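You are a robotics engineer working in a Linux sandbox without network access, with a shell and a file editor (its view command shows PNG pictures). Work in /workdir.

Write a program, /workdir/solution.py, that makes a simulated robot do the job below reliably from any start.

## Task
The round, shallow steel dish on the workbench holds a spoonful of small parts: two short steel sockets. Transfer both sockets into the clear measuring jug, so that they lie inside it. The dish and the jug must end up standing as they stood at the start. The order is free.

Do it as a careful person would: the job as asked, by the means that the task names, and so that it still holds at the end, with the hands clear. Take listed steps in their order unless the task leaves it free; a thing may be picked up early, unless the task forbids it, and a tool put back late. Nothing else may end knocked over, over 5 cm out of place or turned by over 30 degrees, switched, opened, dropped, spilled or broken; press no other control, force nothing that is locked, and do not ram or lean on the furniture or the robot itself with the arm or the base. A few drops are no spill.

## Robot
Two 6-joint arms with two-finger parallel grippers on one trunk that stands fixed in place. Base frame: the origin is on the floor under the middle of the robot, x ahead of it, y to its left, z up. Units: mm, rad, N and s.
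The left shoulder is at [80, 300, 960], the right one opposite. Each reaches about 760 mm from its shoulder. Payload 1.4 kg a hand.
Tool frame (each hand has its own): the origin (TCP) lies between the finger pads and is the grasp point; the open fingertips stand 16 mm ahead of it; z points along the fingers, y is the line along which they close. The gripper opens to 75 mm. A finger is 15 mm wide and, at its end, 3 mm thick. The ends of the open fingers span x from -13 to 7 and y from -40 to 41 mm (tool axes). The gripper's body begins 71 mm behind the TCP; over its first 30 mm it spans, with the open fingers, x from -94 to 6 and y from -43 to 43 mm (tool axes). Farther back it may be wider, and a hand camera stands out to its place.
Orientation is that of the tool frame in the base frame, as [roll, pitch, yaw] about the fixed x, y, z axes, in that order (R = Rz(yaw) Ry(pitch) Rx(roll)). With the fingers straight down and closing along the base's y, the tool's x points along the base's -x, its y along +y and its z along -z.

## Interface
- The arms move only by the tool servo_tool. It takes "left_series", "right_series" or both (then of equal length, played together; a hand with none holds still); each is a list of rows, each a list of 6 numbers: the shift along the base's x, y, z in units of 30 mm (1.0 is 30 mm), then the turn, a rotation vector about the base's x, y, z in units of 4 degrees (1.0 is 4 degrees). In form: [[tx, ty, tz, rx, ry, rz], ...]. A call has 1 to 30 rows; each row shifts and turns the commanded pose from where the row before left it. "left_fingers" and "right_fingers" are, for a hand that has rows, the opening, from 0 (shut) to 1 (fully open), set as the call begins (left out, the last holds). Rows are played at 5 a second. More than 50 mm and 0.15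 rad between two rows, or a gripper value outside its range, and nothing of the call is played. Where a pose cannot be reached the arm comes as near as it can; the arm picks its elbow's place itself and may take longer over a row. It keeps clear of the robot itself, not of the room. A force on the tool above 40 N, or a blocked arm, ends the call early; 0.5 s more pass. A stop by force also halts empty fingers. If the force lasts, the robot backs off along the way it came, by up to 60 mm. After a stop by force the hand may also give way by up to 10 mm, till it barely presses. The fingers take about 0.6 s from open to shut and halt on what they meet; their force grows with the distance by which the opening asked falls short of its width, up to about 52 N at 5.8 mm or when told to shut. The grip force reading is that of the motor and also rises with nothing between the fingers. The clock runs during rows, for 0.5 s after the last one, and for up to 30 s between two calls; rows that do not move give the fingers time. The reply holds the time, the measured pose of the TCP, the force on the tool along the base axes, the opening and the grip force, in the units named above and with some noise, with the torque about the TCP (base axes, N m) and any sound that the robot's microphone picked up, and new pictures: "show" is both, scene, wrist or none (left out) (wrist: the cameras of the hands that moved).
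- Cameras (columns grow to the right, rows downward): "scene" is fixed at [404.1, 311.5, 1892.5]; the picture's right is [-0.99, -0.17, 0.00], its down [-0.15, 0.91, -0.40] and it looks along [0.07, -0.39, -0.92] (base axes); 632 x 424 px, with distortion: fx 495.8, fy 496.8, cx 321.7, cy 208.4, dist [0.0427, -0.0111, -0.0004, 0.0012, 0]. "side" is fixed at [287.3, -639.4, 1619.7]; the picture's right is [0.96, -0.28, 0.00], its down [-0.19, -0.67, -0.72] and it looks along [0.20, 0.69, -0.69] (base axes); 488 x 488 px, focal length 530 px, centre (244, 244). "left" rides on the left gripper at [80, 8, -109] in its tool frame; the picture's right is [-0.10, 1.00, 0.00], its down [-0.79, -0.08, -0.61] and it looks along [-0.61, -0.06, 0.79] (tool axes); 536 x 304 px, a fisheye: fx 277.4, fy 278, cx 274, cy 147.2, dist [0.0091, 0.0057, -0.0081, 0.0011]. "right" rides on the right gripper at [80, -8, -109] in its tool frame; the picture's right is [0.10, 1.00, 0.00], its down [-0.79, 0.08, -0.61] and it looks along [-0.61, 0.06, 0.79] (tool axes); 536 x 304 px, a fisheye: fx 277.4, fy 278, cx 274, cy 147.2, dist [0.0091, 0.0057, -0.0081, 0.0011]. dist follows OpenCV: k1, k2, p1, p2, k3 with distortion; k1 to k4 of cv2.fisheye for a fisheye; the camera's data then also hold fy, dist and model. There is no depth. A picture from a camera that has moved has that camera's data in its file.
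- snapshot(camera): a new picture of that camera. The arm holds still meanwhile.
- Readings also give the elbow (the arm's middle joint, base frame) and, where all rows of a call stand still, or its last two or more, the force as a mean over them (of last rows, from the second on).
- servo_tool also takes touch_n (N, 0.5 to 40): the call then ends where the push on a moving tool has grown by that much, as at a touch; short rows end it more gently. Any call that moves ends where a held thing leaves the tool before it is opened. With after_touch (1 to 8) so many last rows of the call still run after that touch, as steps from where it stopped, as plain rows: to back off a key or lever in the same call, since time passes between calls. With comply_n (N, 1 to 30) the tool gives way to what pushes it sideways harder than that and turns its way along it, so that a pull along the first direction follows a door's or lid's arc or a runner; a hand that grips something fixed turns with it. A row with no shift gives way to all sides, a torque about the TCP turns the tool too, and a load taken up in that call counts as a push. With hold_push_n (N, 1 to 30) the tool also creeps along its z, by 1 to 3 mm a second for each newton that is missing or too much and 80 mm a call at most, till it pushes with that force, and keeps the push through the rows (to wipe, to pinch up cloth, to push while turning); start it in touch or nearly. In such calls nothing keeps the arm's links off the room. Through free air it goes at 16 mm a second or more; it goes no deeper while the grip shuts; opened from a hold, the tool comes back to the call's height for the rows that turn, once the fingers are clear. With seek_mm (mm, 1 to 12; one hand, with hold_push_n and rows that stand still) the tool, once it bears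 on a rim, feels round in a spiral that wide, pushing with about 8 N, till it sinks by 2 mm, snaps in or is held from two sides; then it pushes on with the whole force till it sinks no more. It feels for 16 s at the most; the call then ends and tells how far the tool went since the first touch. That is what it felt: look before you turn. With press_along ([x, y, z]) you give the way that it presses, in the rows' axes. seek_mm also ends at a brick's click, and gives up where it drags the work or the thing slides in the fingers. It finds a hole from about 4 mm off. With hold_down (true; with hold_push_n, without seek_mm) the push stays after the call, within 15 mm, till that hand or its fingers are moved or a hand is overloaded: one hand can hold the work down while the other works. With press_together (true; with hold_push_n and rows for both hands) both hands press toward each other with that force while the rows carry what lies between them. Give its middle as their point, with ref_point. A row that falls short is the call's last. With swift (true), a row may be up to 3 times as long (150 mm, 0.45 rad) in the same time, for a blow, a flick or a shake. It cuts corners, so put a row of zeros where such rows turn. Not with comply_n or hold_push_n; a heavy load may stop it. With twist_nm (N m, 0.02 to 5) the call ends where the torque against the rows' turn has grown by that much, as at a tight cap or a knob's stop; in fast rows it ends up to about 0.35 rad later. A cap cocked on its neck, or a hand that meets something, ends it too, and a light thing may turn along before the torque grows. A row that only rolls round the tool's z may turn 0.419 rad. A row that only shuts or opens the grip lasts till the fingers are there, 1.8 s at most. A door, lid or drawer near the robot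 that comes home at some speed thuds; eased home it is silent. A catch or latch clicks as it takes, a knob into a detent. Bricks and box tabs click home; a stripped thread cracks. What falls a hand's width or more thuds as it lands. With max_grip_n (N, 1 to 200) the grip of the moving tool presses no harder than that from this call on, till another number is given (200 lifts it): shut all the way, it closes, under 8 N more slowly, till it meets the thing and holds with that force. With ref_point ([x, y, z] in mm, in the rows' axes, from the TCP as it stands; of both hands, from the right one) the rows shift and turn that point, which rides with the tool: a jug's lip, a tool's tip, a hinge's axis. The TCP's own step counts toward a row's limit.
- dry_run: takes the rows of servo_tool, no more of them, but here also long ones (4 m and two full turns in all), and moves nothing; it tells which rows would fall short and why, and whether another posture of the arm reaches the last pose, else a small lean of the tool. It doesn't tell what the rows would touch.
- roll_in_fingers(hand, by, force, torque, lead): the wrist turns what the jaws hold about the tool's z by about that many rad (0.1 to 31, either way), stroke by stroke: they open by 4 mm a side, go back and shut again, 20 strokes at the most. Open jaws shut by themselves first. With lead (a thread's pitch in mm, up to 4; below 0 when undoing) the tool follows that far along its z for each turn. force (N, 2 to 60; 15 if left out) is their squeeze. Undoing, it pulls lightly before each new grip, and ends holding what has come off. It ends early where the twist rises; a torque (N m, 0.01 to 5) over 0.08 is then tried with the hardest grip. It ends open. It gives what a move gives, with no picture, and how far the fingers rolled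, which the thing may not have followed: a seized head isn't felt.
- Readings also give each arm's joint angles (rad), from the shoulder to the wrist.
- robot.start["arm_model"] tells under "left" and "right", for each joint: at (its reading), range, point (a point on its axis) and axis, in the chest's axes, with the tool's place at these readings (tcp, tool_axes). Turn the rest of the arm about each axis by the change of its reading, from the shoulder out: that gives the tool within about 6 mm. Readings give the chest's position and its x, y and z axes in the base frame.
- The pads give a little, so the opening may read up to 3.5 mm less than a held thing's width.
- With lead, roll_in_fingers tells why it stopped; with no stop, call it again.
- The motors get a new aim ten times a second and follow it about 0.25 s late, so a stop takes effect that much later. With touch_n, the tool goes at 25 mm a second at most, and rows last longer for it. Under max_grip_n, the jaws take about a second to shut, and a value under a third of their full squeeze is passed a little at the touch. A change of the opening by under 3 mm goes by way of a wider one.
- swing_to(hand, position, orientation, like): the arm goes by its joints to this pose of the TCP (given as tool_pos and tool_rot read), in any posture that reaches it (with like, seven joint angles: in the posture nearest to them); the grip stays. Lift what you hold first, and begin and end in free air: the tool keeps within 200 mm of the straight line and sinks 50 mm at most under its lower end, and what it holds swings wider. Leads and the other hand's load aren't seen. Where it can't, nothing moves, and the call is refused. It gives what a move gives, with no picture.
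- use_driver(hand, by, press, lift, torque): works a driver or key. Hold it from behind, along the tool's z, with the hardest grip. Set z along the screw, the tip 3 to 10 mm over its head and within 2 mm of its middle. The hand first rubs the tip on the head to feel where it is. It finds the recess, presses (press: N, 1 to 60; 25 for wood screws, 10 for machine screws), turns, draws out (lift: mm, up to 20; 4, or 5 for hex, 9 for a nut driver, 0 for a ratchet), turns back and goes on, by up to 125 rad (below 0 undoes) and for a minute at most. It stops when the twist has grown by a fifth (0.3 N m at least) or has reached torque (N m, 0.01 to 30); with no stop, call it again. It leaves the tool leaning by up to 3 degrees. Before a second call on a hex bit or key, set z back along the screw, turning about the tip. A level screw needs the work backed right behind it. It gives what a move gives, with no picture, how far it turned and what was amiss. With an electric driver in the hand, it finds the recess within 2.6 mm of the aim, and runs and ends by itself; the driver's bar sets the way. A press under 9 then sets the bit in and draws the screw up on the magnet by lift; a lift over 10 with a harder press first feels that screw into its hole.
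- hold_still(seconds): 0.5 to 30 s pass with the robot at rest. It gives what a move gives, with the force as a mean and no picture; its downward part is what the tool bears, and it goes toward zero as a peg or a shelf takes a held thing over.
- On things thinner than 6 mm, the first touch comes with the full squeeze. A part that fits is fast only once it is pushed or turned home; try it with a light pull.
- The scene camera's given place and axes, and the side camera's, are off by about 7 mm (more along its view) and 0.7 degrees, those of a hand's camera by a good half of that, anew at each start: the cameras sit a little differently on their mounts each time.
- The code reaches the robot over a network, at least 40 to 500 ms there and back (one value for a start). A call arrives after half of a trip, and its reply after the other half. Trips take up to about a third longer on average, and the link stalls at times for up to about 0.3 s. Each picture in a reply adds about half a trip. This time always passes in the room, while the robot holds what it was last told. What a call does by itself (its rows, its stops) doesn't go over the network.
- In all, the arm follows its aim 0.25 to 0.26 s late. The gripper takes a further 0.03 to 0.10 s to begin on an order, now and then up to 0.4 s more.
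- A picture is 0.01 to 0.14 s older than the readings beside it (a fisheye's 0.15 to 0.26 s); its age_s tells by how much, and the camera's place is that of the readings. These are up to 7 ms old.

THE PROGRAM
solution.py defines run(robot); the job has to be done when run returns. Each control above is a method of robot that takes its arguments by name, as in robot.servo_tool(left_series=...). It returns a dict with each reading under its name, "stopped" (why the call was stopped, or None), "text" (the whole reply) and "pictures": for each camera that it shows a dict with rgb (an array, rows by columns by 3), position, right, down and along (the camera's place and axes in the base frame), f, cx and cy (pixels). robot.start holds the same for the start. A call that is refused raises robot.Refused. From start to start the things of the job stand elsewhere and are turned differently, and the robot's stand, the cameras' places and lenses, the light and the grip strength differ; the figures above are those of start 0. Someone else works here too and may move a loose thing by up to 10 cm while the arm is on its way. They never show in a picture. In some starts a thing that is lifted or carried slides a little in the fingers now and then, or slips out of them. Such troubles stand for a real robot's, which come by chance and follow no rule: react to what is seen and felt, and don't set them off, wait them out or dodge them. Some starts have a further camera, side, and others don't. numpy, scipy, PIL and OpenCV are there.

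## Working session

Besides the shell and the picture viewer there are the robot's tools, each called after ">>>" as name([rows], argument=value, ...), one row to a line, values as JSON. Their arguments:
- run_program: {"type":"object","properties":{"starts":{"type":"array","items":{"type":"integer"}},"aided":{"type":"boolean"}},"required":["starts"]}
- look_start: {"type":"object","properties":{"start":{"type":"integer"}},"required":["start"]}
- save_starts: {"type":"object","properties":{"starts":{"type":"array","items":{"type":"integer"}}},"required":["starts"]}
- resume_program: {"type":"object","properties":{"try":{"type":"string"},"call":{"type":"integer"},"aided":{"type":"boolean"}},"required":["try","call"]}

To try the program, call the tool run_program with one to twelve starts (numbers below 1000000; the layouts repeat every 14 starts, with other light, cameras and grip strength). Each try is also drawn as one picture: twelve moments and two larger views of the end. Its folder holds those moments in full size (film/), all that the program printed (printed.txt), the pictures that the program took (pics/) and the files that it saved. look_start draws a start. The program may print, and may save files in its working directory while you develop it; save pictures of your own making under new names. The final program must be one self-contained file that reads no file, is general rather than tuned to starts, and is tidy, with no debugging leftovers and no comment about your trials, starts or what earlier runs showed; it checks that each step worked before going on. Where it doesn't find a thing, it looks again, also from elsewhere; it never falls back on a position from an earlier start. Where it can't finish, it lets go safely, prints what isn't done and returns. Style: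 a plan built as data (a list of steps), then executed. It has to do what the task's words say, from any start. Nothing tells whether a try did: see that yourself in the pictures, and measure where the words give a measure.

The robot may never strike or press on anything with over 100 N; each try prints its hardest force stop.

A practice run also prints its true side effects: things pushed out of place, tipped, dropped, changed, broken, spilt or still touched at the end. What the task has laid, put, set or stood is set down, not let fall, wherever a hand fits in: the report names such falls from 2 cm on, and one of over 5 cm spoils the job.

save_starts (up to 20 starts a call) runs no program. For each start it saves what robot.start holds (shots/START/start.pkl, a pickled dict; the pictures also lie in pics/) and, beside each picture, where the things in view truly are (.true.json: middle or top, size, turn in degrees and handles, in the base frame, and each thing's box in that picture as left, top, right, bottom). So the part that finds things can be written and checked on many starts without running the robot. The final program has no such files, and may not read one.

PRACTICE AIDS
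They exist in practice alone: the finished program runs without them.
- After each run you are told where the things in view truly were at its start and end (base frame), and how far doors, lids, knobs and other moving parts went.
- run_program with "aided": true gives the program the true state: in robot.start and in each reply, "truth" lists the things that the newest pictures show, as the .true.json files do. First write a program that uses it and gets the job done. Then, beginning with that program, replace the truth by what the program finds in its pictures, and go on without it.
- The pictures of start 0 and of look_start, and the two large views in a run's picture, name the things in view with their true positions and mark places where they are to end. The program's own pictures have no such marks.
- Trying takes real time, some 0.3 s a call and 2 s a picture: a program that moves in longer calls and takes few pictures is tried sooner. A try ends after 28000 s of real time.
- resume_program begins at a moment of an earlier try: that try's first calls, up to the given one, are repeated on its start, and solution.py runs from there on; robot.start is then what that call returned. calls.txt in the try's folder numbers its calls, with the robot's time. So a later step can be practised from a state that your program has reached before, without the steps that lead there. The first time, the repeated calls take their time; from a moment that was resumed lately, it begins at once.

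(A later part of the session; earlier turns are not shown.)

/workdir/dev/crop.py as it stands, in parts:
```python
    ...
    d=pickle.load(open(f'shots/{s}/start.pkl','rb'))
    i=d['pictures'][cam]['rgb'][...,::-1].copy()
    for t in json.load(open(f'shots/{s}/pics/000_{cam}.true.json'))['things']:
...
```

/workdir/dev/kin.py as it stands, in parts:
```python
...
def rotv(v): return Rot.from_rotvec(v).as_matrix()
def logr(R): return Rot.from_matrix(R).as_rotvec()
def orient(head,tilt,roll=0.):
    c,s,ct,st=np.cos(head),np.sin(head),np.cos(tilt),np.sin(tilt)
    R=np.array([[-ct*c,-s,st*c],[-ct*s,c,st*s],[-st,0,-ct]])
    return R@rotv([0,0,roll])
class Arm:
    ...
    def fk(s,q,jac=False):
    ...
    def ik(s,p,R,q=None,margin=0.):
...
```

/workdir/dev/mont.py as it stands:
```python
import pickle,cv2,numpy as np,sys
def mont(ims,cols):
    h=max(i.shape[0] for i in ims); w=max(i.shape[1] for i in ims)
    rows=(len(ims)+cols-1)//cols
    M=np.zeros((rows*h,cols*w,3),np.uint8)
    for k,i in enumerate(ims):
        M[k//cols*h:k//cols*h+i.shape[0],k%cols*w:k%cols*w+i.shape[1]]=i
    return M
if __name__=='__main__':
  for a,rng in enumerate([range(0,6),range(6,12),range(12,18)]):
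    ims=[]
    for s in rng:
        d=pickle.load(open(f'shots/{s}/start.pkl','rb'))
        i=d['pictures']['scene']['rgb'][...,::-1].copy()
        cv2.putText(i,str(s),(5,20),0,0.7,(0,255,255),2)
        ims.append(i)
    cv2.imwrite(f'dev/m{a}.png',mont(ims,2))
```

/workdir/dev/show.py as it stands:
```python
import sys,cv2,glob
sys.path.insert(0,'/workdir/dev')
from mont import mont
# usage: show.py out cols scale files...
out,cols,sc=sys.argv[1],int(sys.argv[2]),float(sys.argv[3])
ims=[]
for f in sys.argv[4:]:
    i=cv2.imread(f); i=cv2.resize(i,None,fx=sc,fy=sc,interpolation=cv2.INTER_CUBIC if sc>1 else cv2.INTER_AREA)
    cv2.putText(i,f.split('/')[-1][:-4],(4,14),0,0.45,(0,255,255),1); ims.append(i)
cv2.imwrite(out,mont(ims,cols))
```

View /workdir/dev/c.png

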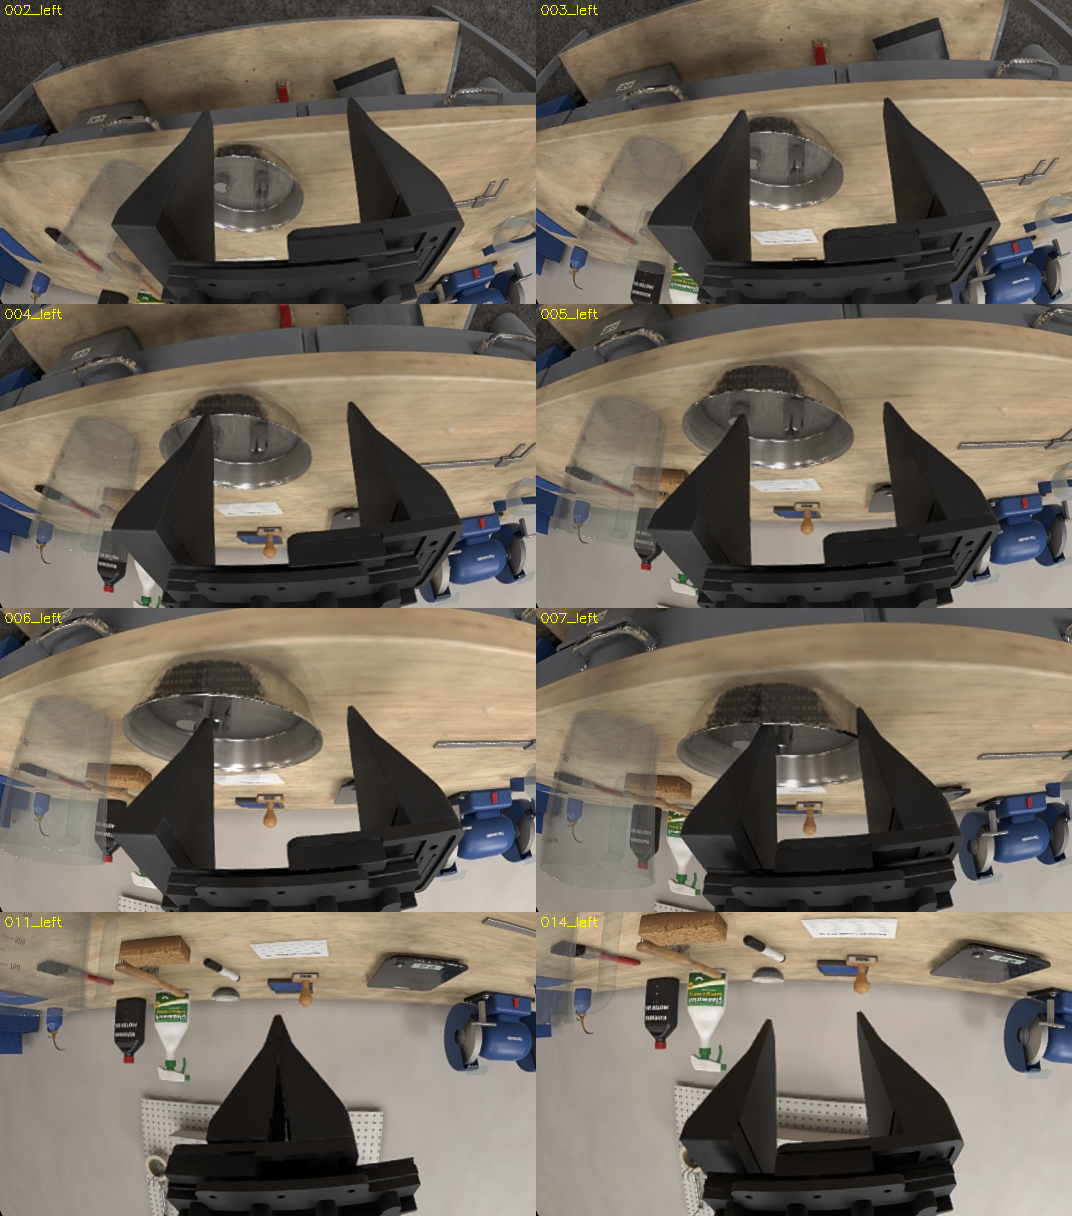

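```bash
cd /workdir; cat > dev/base.py <<'E'
import numpy as np, pickle, cv2
from scipy.spatial.transform import Rotation as Rot
np.set_printoptions(precision=1,suppress=True,linewidth=160)
E
sed -n '3,/^if __name__/p' dev/kin.py | head -n -1 >> dev/base.py; cat >> dev/base.py <<'E'
LOG=[]
class Hand:
    def __init__(s,robot,name):
        s.robot=robot; s.name=name; s.last=robot.start; s.p,s.R=s.pose(); s.arm=Arm(robot.start,name)
        s.sh=np.array([60,300 if name=='left' else -300.])
    def pose(s):
        return np.array(s.last[s.name+'_tool_pos']),Rot.from_euler('xyz',s.last[s.name+'_tool_rot']).as_matrix()
    def q(s): return np.array(s.last[s.name+'_joint angles'])[[0,1,3,4,5,6]]
    def head(s,p): return np.arctan2(p[1]-s.sh[1],p[0]-s.sh[0])
    def move(s,p=None,R=None,step=25,still=1,fingers=None,tag='',joint=False,**kw):
        p=s.p if p is None else np.array(p,float); R=s.R if R is None else R
        d=p-s.p; w=logr(R@s.R.T)
        n=int(max(1,np.ceil(np.linalg.norm(d)/step),np.ceil(np.linalg.norm(w)/.08)))
        n=min(n,30-still)
        q=s.q(); poses=[]
        if joint:
            q0,_=s.arm.ik(s.p,s.R,q); q1,e=s.arm.ik(p,R,q0,.03)
            if e>1: print('   !! unreachable',e)
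            poses=[s.arm.fk(q0+(q1-q0)*k/n) for k in range(1,n+1)]
        else:
          for k in range(1,n+1):
            pk,Rk=s.p+d*k/n,rotv(w*k/n)@s.R
            q,e=s.arm.ik(pk,Rk,q,.03)
            if e>1: print('   !! row',k,'short',e,q); pk,Rk=s.arm.fk(q)
            poses.append((pk,Rk))
        rows=[]; pp,Rp=s.p,s.R
        for pk,Rk in poses:
            rows.append(list(np.r_[(pk-pp)/30,np.degrees(logr(Rk@Rp.T))/4])); pp,Rp=pk,Rk
        rows+=[[0]*6]*still
        a={s.name+'_series':rows}
        if fingers is not None: a[s.name+'_fingers']=fingers
        r=s.robot.servo_tool(**a,**kw); s.last=r; s.p,s.R=p,R=pp,Rp
        pm,Rm=s.pose()
        print(tag,s.name,'t',r['clock'],'cmd',p,'err',pm-p,'rot',np.degrees(logr(Rm@R.T)),'F',r[s.name+'_ft_force'],'gap',r[s.name+'_finger_gap'],r[s.name+'_finger_force'],'stop',r['stopped'],[(k,r[k]) for k in r if 'reach' in k or 'sound' in k or 'hear' in k])
        if r['stopped'] or any('reach' in k for k in r): s.p,s.R=pm,Rm
        LOG.append((tag,s.name,p,R,r))
        return r
    def settle(s,p,**kw):
        for k in range(3):
            e=s.pose()[0]-p
            if np.linalg.norm(e)<1.5: break
            s.move(s.p-e,tag=' fix',**kw)
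def things(r,name): return [t for t in r.get('truth',[]) if t['name']==name]
E
python3 - <<'E'
import sys; sys.path.insert(0,'/workdir/dev')
from base import *
st,L=pickle.load(open('/workdir/runs/002_start3/log.pkl','rb'))
a=Arm(st,'left')
for l in L:
    r=l[4]; q=np.array(r['left_joint angles'])[[0,1,3,4,5,6]]; p,R=a.fk(q)
    print(p-r['left_tool_pos'],np.degrees(logr(R@Rot.from_euler('xyz',r['left_tool_rot']).as_matrix().T)))
E
cat dev/base.py > solution.py; cat >> solution.py <<'E'
def run(robot):
  try:
    L=Hand(robot,'left'); Rr=Hand(robot,'right')
    st=robot.start
    dish=np.array(things(st,'steel parts dish')[0]['centre']); socks=[np.array(t['centre']) for t in things(st,'socket')]
    j=things(st,'measuring jug')[0]; a=np.radians(j['yaw']); jug=np.array(j['centre'])-15*np.array([np.cos(a),np.sin(a),0])
    L.move(L.p+[0,0,90],tag='up')
    h=L.head(dish); u=np.array([np.cos(h),np.sin(h),0])
    for back,z,th in [(80,1020,22),(50,1000,26),(20,980,30)]:
        p=dish-u*back; p[2]=z
        L.move(p,orient(h,np.radians(th)),show='wrist',tag='look')
    s=min(socks,key=lambda s:s[1])
    L.move([s[0],s[1],955],orient(h,np.radians(32)),fingers=.6,show='wrist',tag='above')
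    e=L.pose()[0]-L.p
    L.move(np.array([s[0],s[1],922])-e,step=10,show='both',tag='at')
    L.move(fingers=0,still=5,show='both',tag='shut')
    L.move(L.p+[0,0,50],step=15,show='both',tag='lift')
    p=L.p-u*30; p[2]=1080
    L.move(p,orient(h,np.radians(50)),show='wrist',tag='high')
    h=L.head(jug); u=np.array([np.cos(h),np.sin(h),0])
    p=jug-u*100;p[2]=1110
    L.move(p,orient(h,np.radians(52)),show='both',tag='prejug')
    p=jug-u*10;p[2]=1075
    L.move(p,orient(h,np.radians(62)),show='both',tag='jug')
    r=L.move(fingers=.6,still=5,show='both',tag='open'); print(r['text'])
    p=jug-u*100;p[2]=1110
    r=L.move(p,orient(h,np.radians(52)),show='both',tag='back')
  finally:
    pickle.dump((robot.start,LOG),open('log.pkl','wb'))
E
```

```text
[ 0.3 -0.5 -0.1] [-0. -0. -0.]
[-0.2 -0.  -0.5] [0. 0. 0.]
[ 0.2  0.4 -0.2] [ 0.1 -0.  -0. ]
[-0.1  0.1 -0.8] [-0.   0.1 -0.1]
[ 0.1 -0.3  0. ] [ 0.1 -0.1 -0.1]
[ 0.1 -0.4 -0.3] [0.  0.1 0. ]
[ 0.2 -0.2  0.5] [ 0.  -0.1 -0. ]
[ 0.1 -0.1  0.2] [-0.1  0.  -0.1]
[0.2 0.5 0.4] [-0.   0.   0.1]
[ 0.2 -0.4 -0.5] [-0.  -0.  -0.1]
[ 0.  -0.1 -0.1] [-0.   0.1 -0. ]
[ 0.4  0.4 -0.4] [ 0.  -0.   0.1]
[ 0.1  0.5 -0.2] [ 0.  0. -0.]
[ 0.1 -0.5 -0.6] [ 0.  0. -0.]
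[0.4 0.6 0. ] [-0.  -0.1  0. ]
```

>>> run_program(starts=[3], aided=true)

```text
start 3: the program ran to its end; ended at 28 s after 13 calls; force stops 0; side effects: none; picture: runs/003_start3/film.png
truly, at the start (base frame, mm): socket middle [586.0, 195.0, 908.0], turned -180.0 degrees; measuring jug middle [610.0, 33.0, 952.0], turned -34.0 degrees; socket middle [586.0, 245.0, 908.0], turned -180.0 degrees; steel parts dish middle [596.0, 220.0, 901.0], turned 180.0 degrees; vernier caliper middle [695.0, 550.0, 882.0], turned -90.0 degrees; caliper slide middle [705.0, 616.0, 884.0], slid to 20.0 (shut 0.0, open 150.0)
truly, at the end (base frame, mm): socket middle [582.0, 66.0, 895.0], turned -151.0 degrees; measuring jug middle [610.0, 33.0, 952.0], turned -34.0 degrees; socket middle [586.0, 245.0, 908.0], turned -180.0 degrees; steel parts dish middle [596.0, 220.0, 901.0], turned -180.0 degrees; sanding block middle [802.0, -50.0, 895.0], turned -100.0 degrees; batch card middle [876.0, 170.0, 881.0], turned -85.0 degrees
truly, parts that move: caliper slide slides from 0 (shut) to 150 (open) mm: 20 at the start, 20 to 20 on the way, 20 at the end; middle workbench drawer slides from 0 (shut) to 565 (open) mm: 0 at the start, 0 to 0 on the way, 0 at the end; parts scale tare button slides from 0 (shut) to 2 (open) mm: -0 at the start, -0 to -0 on the way, -0 at the end
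rr [-1.3  0.6 -6.3] rot [ 0.   0.9 -0. ] F [-1.6, 0.8, -2.2] gap 74.8 0.0 stop None []
look left t 4.1 cmd [ 516.9  231.8 1020. ] err [-1.9  2.4  2.3] rot [-0.1 -0.2  0.3] F [-8.2, 2.1, -5.4] gap 74.8 0.0 stop None []
look left t 5.6 cmd [ 546.5  227.4 1000. ] err [-1.3  1.1  7.1] rot [-0.2 -0.4  0.3] F [-1.7, 0.9, 1.2] gap 74.8 0.1 stop None []
look left t 7.2 cmd [576.2 223.  980. ] err [-1.6  1.1  8.2] rot [-0.1 -0.5  0.2] F [-0.3, 1.0, 1.6] gap 74.8 0.0 stop None []
above left t 8.9 cmd [586. 195. 955.] err [-0.6  1.7  3.8] rot [-0.1 -0.4 -0.2] F [1.0, 0.4, 1.6] gap 45.0 0.0 stop None []
at left t 10.8 cmd [586.6 193.3 918.2] err [-0.1  1.9  4.4] rot [-0.1 -0.4 -0.2] F [2.0, -0.8, 0.6] gap 45.0 0.1 stop None []
shut left t 13.4 cmd [586.6 193.3 918.2] err [-0.1  2.1  4.3] rot [-0.1 -0.4 -0.1] F [-2.0, 0.7, 1.2] gap 21.9 60.5 stop None []
lift left t 15.6 cmd [586.6 193.3 968.2] err [-1.2  2.2  3.4] rot [-0.1 -0.4 -0.2] F [-7.8, 2.5, -3.1] gap 21.9 60.4 stop None []
high left t 17.9 cmd [ 556.9  197.7 1080. ] err [ 0.6  1.1 -7.4] rot [ 0.1  1.1 -0.1] F [3.7, -0.5, 1.3] gap 21.9 60.2 stop None []
prejug left t 20.3 cmd [ 507.5   84.7 1110. ] err [ 0.9  2.1 -9.3] rot [0.3 1.2 0.3] F [0.9, -0.9, -1.2] gap 21.9 59.7 stop None []
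jug left t 22.5 cmd [ 588.6   45.7 1075. ] err [-4.1  3.9 -2.5] rot [0.5 0.9 0.1] F [-5.2, 2.6, -3.5] gap 21.9 60.3 stop None []
open left t 25.9 cmd [ 588.6   45.7 1075. ] err [-4.2  5.6 -3.2] rot [0.6 1.1 0.2] F [-0.1, 0.1, -0.4] gap 44.9 0.1 stop None [('heard', 'thud')]
clock: 25.9
left_tool_pos: [584.4, 51.3, 1071.8]
left_tool_rot: [3.14, 1.061, 2.695]
left_ft_force: [-0.1, 0.1, -0.4]
left_mean force: [-0.11, -0.15, 0.12]
left_moment: [0.01, 0.01, 0.01]
left_finger_gap: 44.9
left_finger_force: 0.1
left_joint angles: [0.443, 0.48, 0.0, 1.197, 0.401, 1.569, -0.002]
left_elbow: [187.9, 237.6, 1192.9]
right_tool_pos: [397.1, -299.7, 884.6]
right_tool_rot: [-3.135, 0.002, -3.133]
right_ft_force: [0.1, 0.3, -0.2]
right_mean force: [-0.02, 0.04, -0.06]
right_moment: [0.02, 0.01, 0.03]
right_finger_gap: 74.8
right_finger_force: 0.2
right_joint angles: [0.005, 0.466, 0.0, 1.63, 1.045, 1.578, -0.003]
right_elbow: [197.0, -300.2, 1196.5]
left joints allow a turn about the tool's z of: [2.094, -2.094]
chest position: [-0.0, -0.1, 959.8]
chest axes: [[1.0, 0.0, 0.0], [0.0, 1.0, 0.0], [0.0, 0.0, 1.0]]
heard: thud
back left t 28.0 cmd [ 507.5   84.7 1110. ] err [ 2.2  0.6 -5.4] rot [0.  0.4 0.1] F [-0.5, -0.6, -1.1] gap 44.9 0.0 stop None []
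```

```bash
cd /workdir; python3 dev/show.py dev/c.png 2 1 runs/003_start3/pics/00[24568]_left.png runs/003_start3/pics/01[013]_left.png; ls runs/003_start3/film
```

```text
00_0s.png
01_6s.png
02_11s.png
03_11s.png
04_13s.png
05_16s.png
06_20s.png
07_22s.png
08_26s.png
09_26s.png
10_28s.png
11_28s.png
```

View /workdir/dev/c.png

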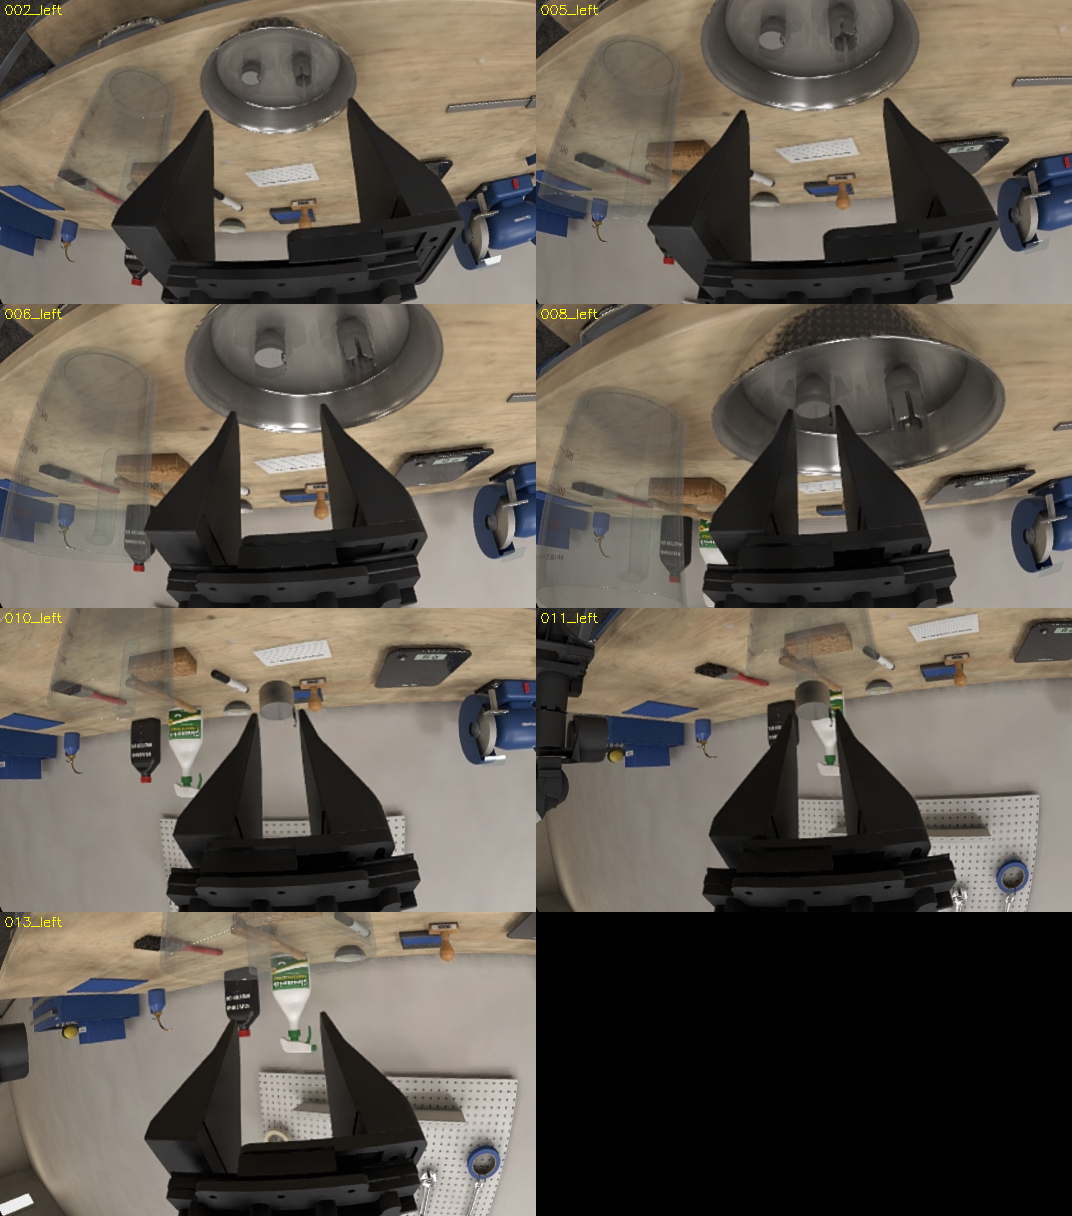

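```bash
cd /workdir; python3 - <<'E'
import cv2,sys
sys.path.insert(0,'dev')
from mont import mont
ims=[]
for f,(x,y) in [('002',(160,0)),('003',(160,0)),('008',(170,20)),('010',(160,30))]:
    i=cv2.imread(f'runs/003_start3/pics/{f}_left.png')[y:y+150,x:x+230]
    ims.append(cv2.resize(cv2.rotate(i,cv2.ROTATE_180),None,fx=3,fy=3,interpolation=cv2.INTER_CUBIC))
cv2.imwrite('dev/c.png',mont(ims,2))
E
```

```text
(no output)
```

View /workdir/dev/c.png

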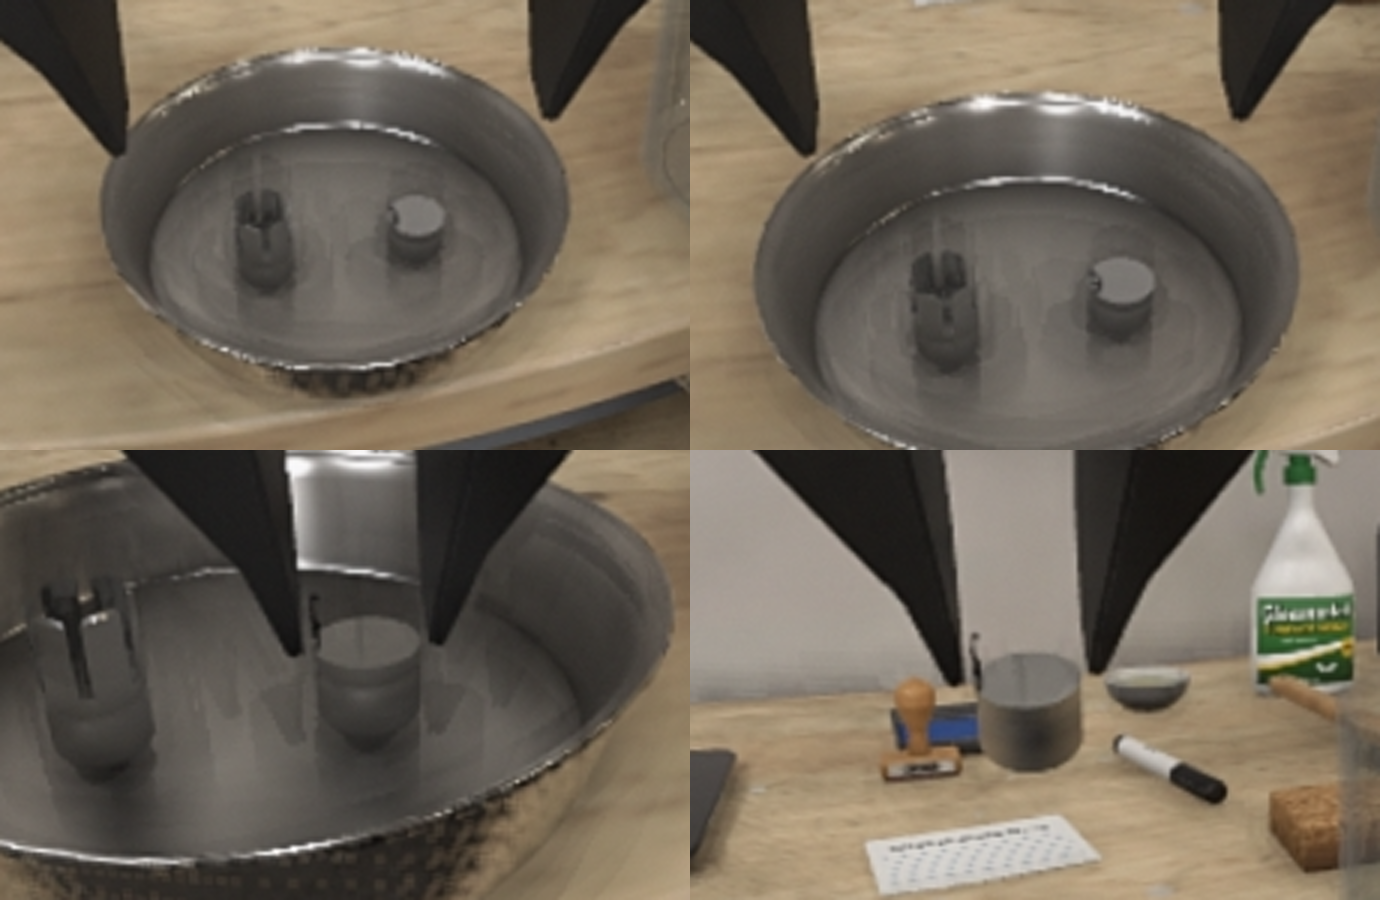

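```bash
cd /workdir; cat dev/base.py > solution.py; cat >> solution.py <<'E'
def run(robot):
  try:
    L=Hand(robot,'left'); Rr=Hand(robot,'right')
    L.move(L.p+[0,0,90],tag='up')
    L.move([520,200,1150],orient(-.2,np.radians(70)),tag='up',joint=True)
    p=np.array([700,60,1200]); h=L.head(p)
    L.move(p,orient(h,np.radians(90)),fingers=.3,tag='flat',still=4,show='scene')
    L.move(p,orient(h,np.radians(90),np.pi/2),tag='roll',still=4,show='scene')
    L.move(fingers=.6,tag='roll',still=4,show='scene')
    L.move(p,orient(h,np.radians(90),0),tag='roll',still=4,show='scene')
    L.move(p,orient(h,np.radians(90),-np.pi/2),tag='roll',still=4,show='scene')
  finally:
    pickle.dump((robot.start,LOG),open('log.pkl','wb'))
E
```

```text
(no output)
```

>>> run_program(starts=[7], aided=true)

```text
start 7: the program ran to its end; ended at 29 s after 7 calls; force stops 0; side effects: none; picture: runs/004_start7/film.png
truly, at the start (base frame, mm): socket middle [610.0, 204.0, 908.0], turned -180.0 degrees; measuring jug middle [568.0, -111.0, 952.0], turned 152.0 degrees; socket middle [610.0, 254.0, 908.0], turned -180.0 degrees; steel parts dish middle [620.0, 229.0, 901.0], turned 180.0 degrees; vernier caliper middle [645.0, 500.0, 882.0], turned -90.0 degrees; caliper slide middle [655.0, 566.0, 884.0], slid to 20.0 (shut 0.0, open 150.0); parts scale tare button middle [840.0, 315.0, 899.0], slid to -0.0 (shut 0.0, open 2.0); middle workbench drawer middle [745.0, -50.0, 755.0], slid to 0.0 (shut 0.0, open 565.0)
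truly, at the end (base frame, mm): socket middle [610.0, 204.0, 908.0], turned -180.0 degrees; measuring jug middle [568.0, -111.0, 952.0], turned 152.0 degrees; socket middle [610.0, 254.0, 908.0], turned -180.0 degrees; sanding block middle [826.0, -41.0, 895.0], turned -100.0 degrees; batch card middle [826.0, 120.0, 881.0], turned -85.0 degrees; steel parts dish middle [620.0, 229.0, 901.0], turned 180.0 degrees; wire brush middle [956.0, -121.0, 900.0], turned 180.0 degrees; rubber stamp middle [986.0, 140.0, 919.0], turned -90.0 degrees; parts scale tare button middle [840.0, 315.0, 899.0], slid to -0.0 (shut 0.0, open 2.0); marker pen middle [986.0, 29.0, 889.0], turned -170.0 degrees; middle workbench drawer middle [745.0, -50.0, 755.0], slid to 0.0 (shut 0.0, open 565.0)
truly, parts that move: caliper slide slides from 0 (shut) to 150 (open) mm: 20 at the start, 20 to 20 on the way, 20 at the end; parts scale tare button slides from 0 (shut) to 2 (open) mm: -0 at the start, -0 to -0 on the way, -0 at the end; middle workbench drawer slides from 0 (shut) to 565 (open) mm: 0 at the start, 0 to 0 on the way, 0 at the end
up left t 1.7 cmd [398.  297.9 975.7] err [-1.6 -0.7 -4.3] rot [ 0.   0.8 -0. ] F [-0.8, -0.5, -2.2] gap 74.8 0.1 stop None []
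up left t 5.8 cmd [ 520.  200. 1150.] err [-0.1  0.7 -1.7] rot [0.2 0.6 0.2] F [0.3, -0.4, -0.4] gap 74.8 0.1 stop None []
flat left t 9.4 cmd [ 700.   60. 1200.] err [-0.7  3.9  6.8] rot [-0.5 -0.6  0.5] F [-7.6, 3.8, -4.1] gap 23.2 0.1 stop None []
roll left t 15.0 cmd [ 700.   60. 1200.] err [ 3.9  0.4 -9.8] rot [-0.1  1.2  0.2] F [7.5, -2.8, 2.1] gap 23.2 0.1 stop None []
roll left t 17.0 cmd [ 700.   60. 1200.] err [ 3.7  0.  -9.6] rot [0.  1.2 0.2] F [6.0, -2.5, 1.9] gap 44.8 0.1 stop None []
roll left t 22.7 cmd [ 700.   60. 1200.] err [-2.3 -0.5  5.2] rot [ 0.2 -0.5 -0.1] F [-6.7, 2.5, -3.7] gap 44.8 0.0 stop None []
roll left t 28.4 cmd [ 700.   60. 1200.] err [  3.   -2.2 -10.2] rot [0.9 0.7 0.2] F [7.9, -3.1, 3.2] gap 44.8 0.0 stop None []
```

```bash
cd /workdir; cat > dev/cam.py <<'E'
import numpy as np, cv2
class Cam:
    def __init__(s,pic):
        s.rgb=pic['rgb']; s.p=np.array(pic['position'],float)
        U,_,V=np.linalg.svd(np.array([pic['right'],pic['down'],pic['along']],float).T); s.R=U@V
        s.f=np.array([pic['f'],pic.get('fy',pic['f'])]); s.c=np.array([pic['cx'],pic['cy']])
        s.d=np.array(pic.get('dist',np.zeros(5)),float); s.fish=pic.get('model')=='fisheye'
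    def project(s,P):
        v=(np.asarray(P,float)-s.p)@s.R; k=s.d
        if s.fish:
            r=np.hypot(v[...,0],v[...,1])+1e-9; t=np.arctan2(r,v[...,2]); t2=t*t
            g=t*(1+t2*(k[0]+t2*(k[1]+t2*(k[2]+t2*k[3]))))/r
            xy=v[...,:2]*g[...,None]
        else:
            x,y=v[...,0]/v[...,2],v[...,1]/v[...,2]; r2=x*x+y*y; g=1+r2*(k[0]+r2*(k[1]+r2*k[4]))
            xy=np.stack([x*g+2*k[2]*x*y+k[3]*(r2+2*x*x),y*g+k[2]*(r2+2*y*y)+2*k[3]*x*y],-1)
        return xy*s.f+s.c
    def sample(s,img,P,interp=cv2.INTER_LINEAR):
        uv=s.project(P).astype(np.float32)
        return cv2.remap(img,uv[...,0],uv[...,1],interp)
E
python3 - <<'E'
import sys; sys.path.insert(0,'/workdir/dev')
from base import *; from cam import *; from mont import mont
st,L=pickle.load(open('/workdir/runs/004_start7/log.pkl','rb'))
ims=[]
for k,ax,off in [(2,1,-44),(5,1,-44),(3,0,0),(6,0,0)]:
    r=L[k][4]; c=Cam(r['pictures']['scene']); p=np.array(r['left_tool_pos']); R=Rot.from_euler('xyz',r['left_tool_rot']).as_matrix()
    sc=2.2
    z,a=np.meshgrid(np.arange(-260,50,1/sc),np.arange(-130,130,1/sc))
    P=np.zeros(z.shape+(3,)); P[...,2]=z; P[...,ax]=a; P[...,1-ax]=off
    im=c.sample(c.rgb,p+P@R.T,cv2.INTER_CUBIC)[...,::-1].copy()
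    im=(255*(im/255.)**.6).astype(np.uint8)
    for zz in range(-250,50,50):
        for aa in range(-100,130,50):
            cv2.drawMarker(im,(int((zz+260)*sc),int((aa+130)*sc)),(0,255,0),cv2.MARKER_CROSS,8)
            if zz==-250: cv2.putText(im,'xy'[ax]+str(aa),(int((zz+262)*sc),int((aa+128)*sc)),0,.4,(0,255,255))
        cv2.putText(im,str(zz),(int((zz+255)*sc),15),0,.4,(0,255,255))
    ims.append(im)
cv2.imwrite('/workdir/dev/c.png',mont(ims,2))
E
```

```text
(no output)
```

View /workdir/dev/c.png

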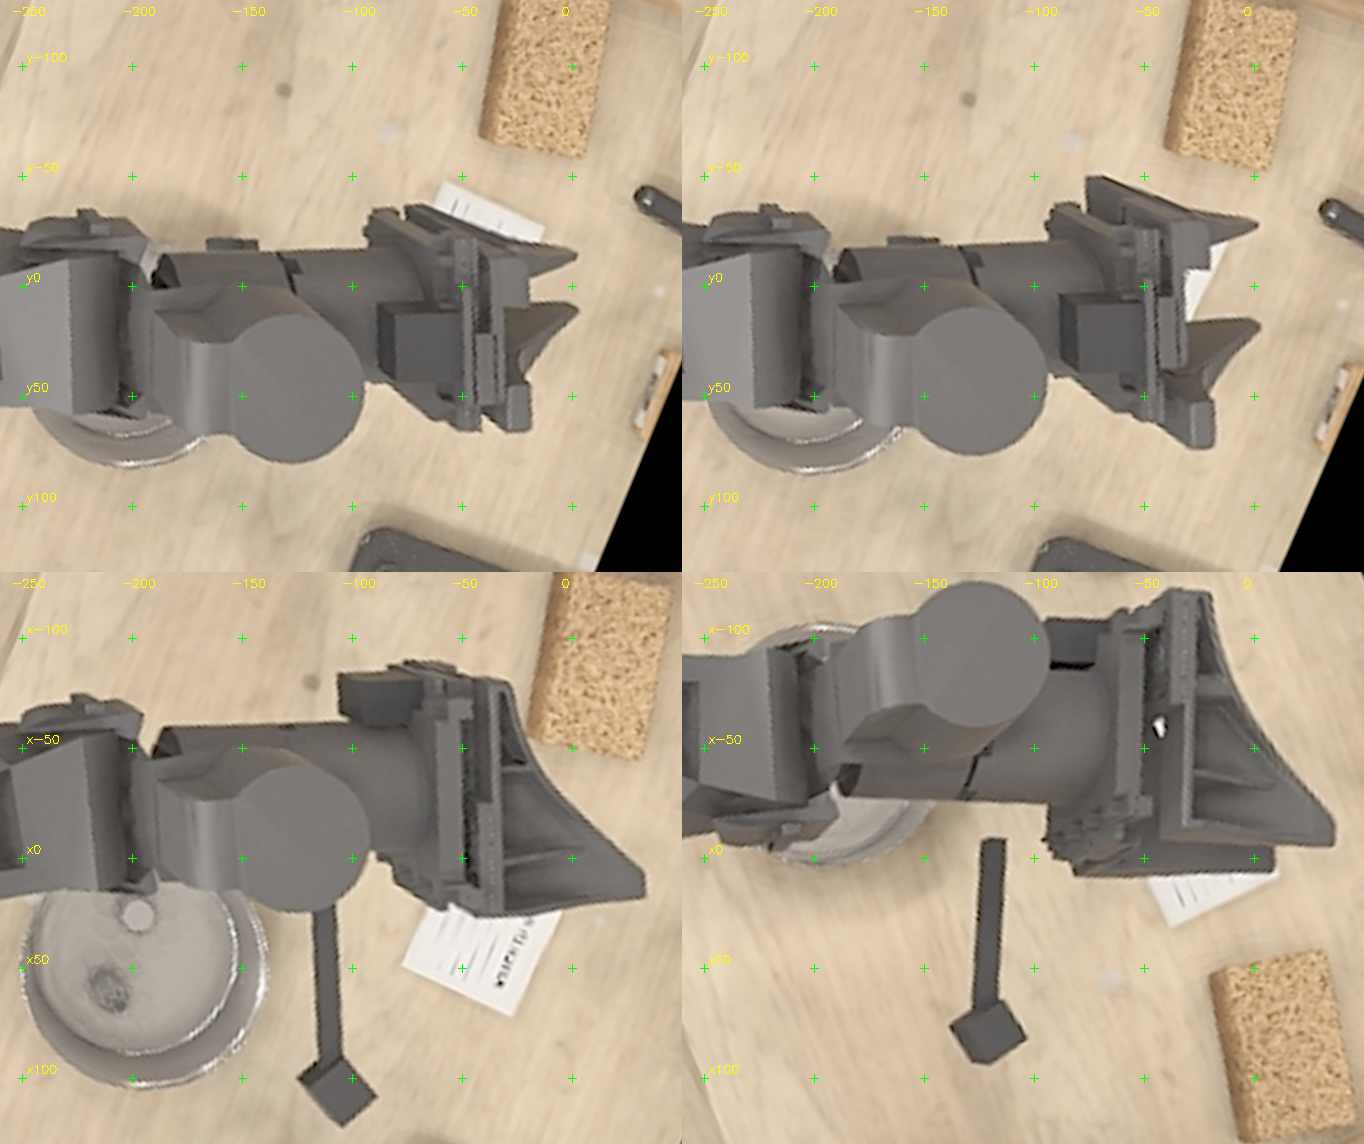

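```bash
cd /workdir; cat dev/base.py > solution.py; cat >> solution.py <<'E'
def tilt_for(H,p,h,lo):
    for th in range(lo,95):
        q,e=H.arm.ik(np.array(p,float),orient(h,np.radians(th)),np.array([-h if H.name=='left' else h,.8,.8,.8,1.57,0]),.06)
        if e<.5 and q[2]>.42: return np.radians(th)
    print('   !! no tilt',p); return np.radians(88)
def jugof(r):
    j=things(r,'measuring jug')[0]; a=np.radians(j['yaw']); return np.array(j['centre'])-15*np.array([np.cos(a),np.sin(a),0])
def tr(r): print('     truth',[(t['name'][:6],t['centre'],t.get('tilt')) for t in r['truth'] if t['name'] in('socket','measuring jug','steel parts dish')])
def run(robot):
  try:
    L=Hand(robot,'left'); Rr=Hand(robot,'right')
    tr(robot.start)
    Rr.move(Rr.p+[-20,0,70],tag='up'); Rr.move([275,-450,990],orient(-.6,.1),tag='park')
    L.move(L.p+[-20,0,70],tag='up'); r=L.move([275,450,990],orient(.6,.1),tag='park',show='scene'); tr(r)
    for k in range(2):
        dish=np.array(things(r,'steel parts dish')[0]['centre'])
        h=L.head(dish); u=np.array([np.cos(h),np.sin(h),0])
        p=dish-u*95; p[2]=1000
        r=L.move(p,orient(h,tilt_for(L,p,h,20)),show='both',tag='lookA',fingers=1,still=2); tr(r)
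        dish=np.array(things(r,'steel parts dish')[0]['centre'])
        socks=[np.array(t['centre']) for t in things(r,'socket') if np.linalg.norm((t['centre']-dish)[:2])<70]
        if not socks: break
        s=min(socks,key=lambda s:s[1])
        h=L.head(s); u=np.array([np.cos(h),np.sin(h),0])
        g=s-4*u; g[2]=918; R=orient(h,tilt_for(L,g+[0,0,15],h,28))
        r=L.move(g-u*35+[0,0,50],R,fingers=.6,show='both',tag='lookB',still=2); tr(r)
        e=L.pose()[0]-L.p
        r=L.move(g+[0,0,25]-e,step=12,tag='near',show='wrist',still=2)
        e=L.pose()[0]-L.p
        r=L.move(g-e,step=8,tag='at',show='wrist',still=2)
        L.move(fingers=0,still=5,tag='shut')
        r=L.move(L.p+[0,0,45]-u*20,step=15,show='both',tag='lift'); tr(r)
        jug=jugof(r)
        p=L.p-u*50; p[2]=1075
        r=L.move(p,orient(h,tilt_for(L,p,h,30)),tag='high')
        h=L.head(jug); u=np.array([np.cos(h),np.sin(h),0])
        p=jug-u*170;p[2]=1085
        r=L.move(p,orient(h,tilt_for(L,p,h,25)),show='both',tag='prejug',joint=True,still=2); tr(r)
        jug=jugof(r); h=L.head(jug); u=np.array([np.cos(h),np.sin(h),0])
        p=jug-u*18;p[2]=1075; th=tilt_for(L,p,h,40)
        r=L.move(p,orient(h,th),show='both',tag='jug',still=2); tr(r)
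        e=L.pose()[0]-L.p
        p[2]=1025+15+6/np.sin(th)-39/np.tan(th)
        r=L.move(p-e,step=10,tag='lower',show='wrist')
        r=L.move(fingers=.5,still=5,tag='open')
        L.move(L.p+[0,0,50]-u*10,tag='out')
        p=jug-u*170;p[2]=1085
        r=L.move(p,orient(h,tilt_for(L,p,h,25)),show='both',tag='back',still=2); tr(r)
    r=L.move([275,450,990],orient(.6,.1),tag='park',show='scene',joint=True); tr(r)
  finally:
    pickle.dump((robot.start,LOG),open('log.pkl','wb'))
    print('\n'*2+'-'*1500)
E
```

```text
(no output)
```

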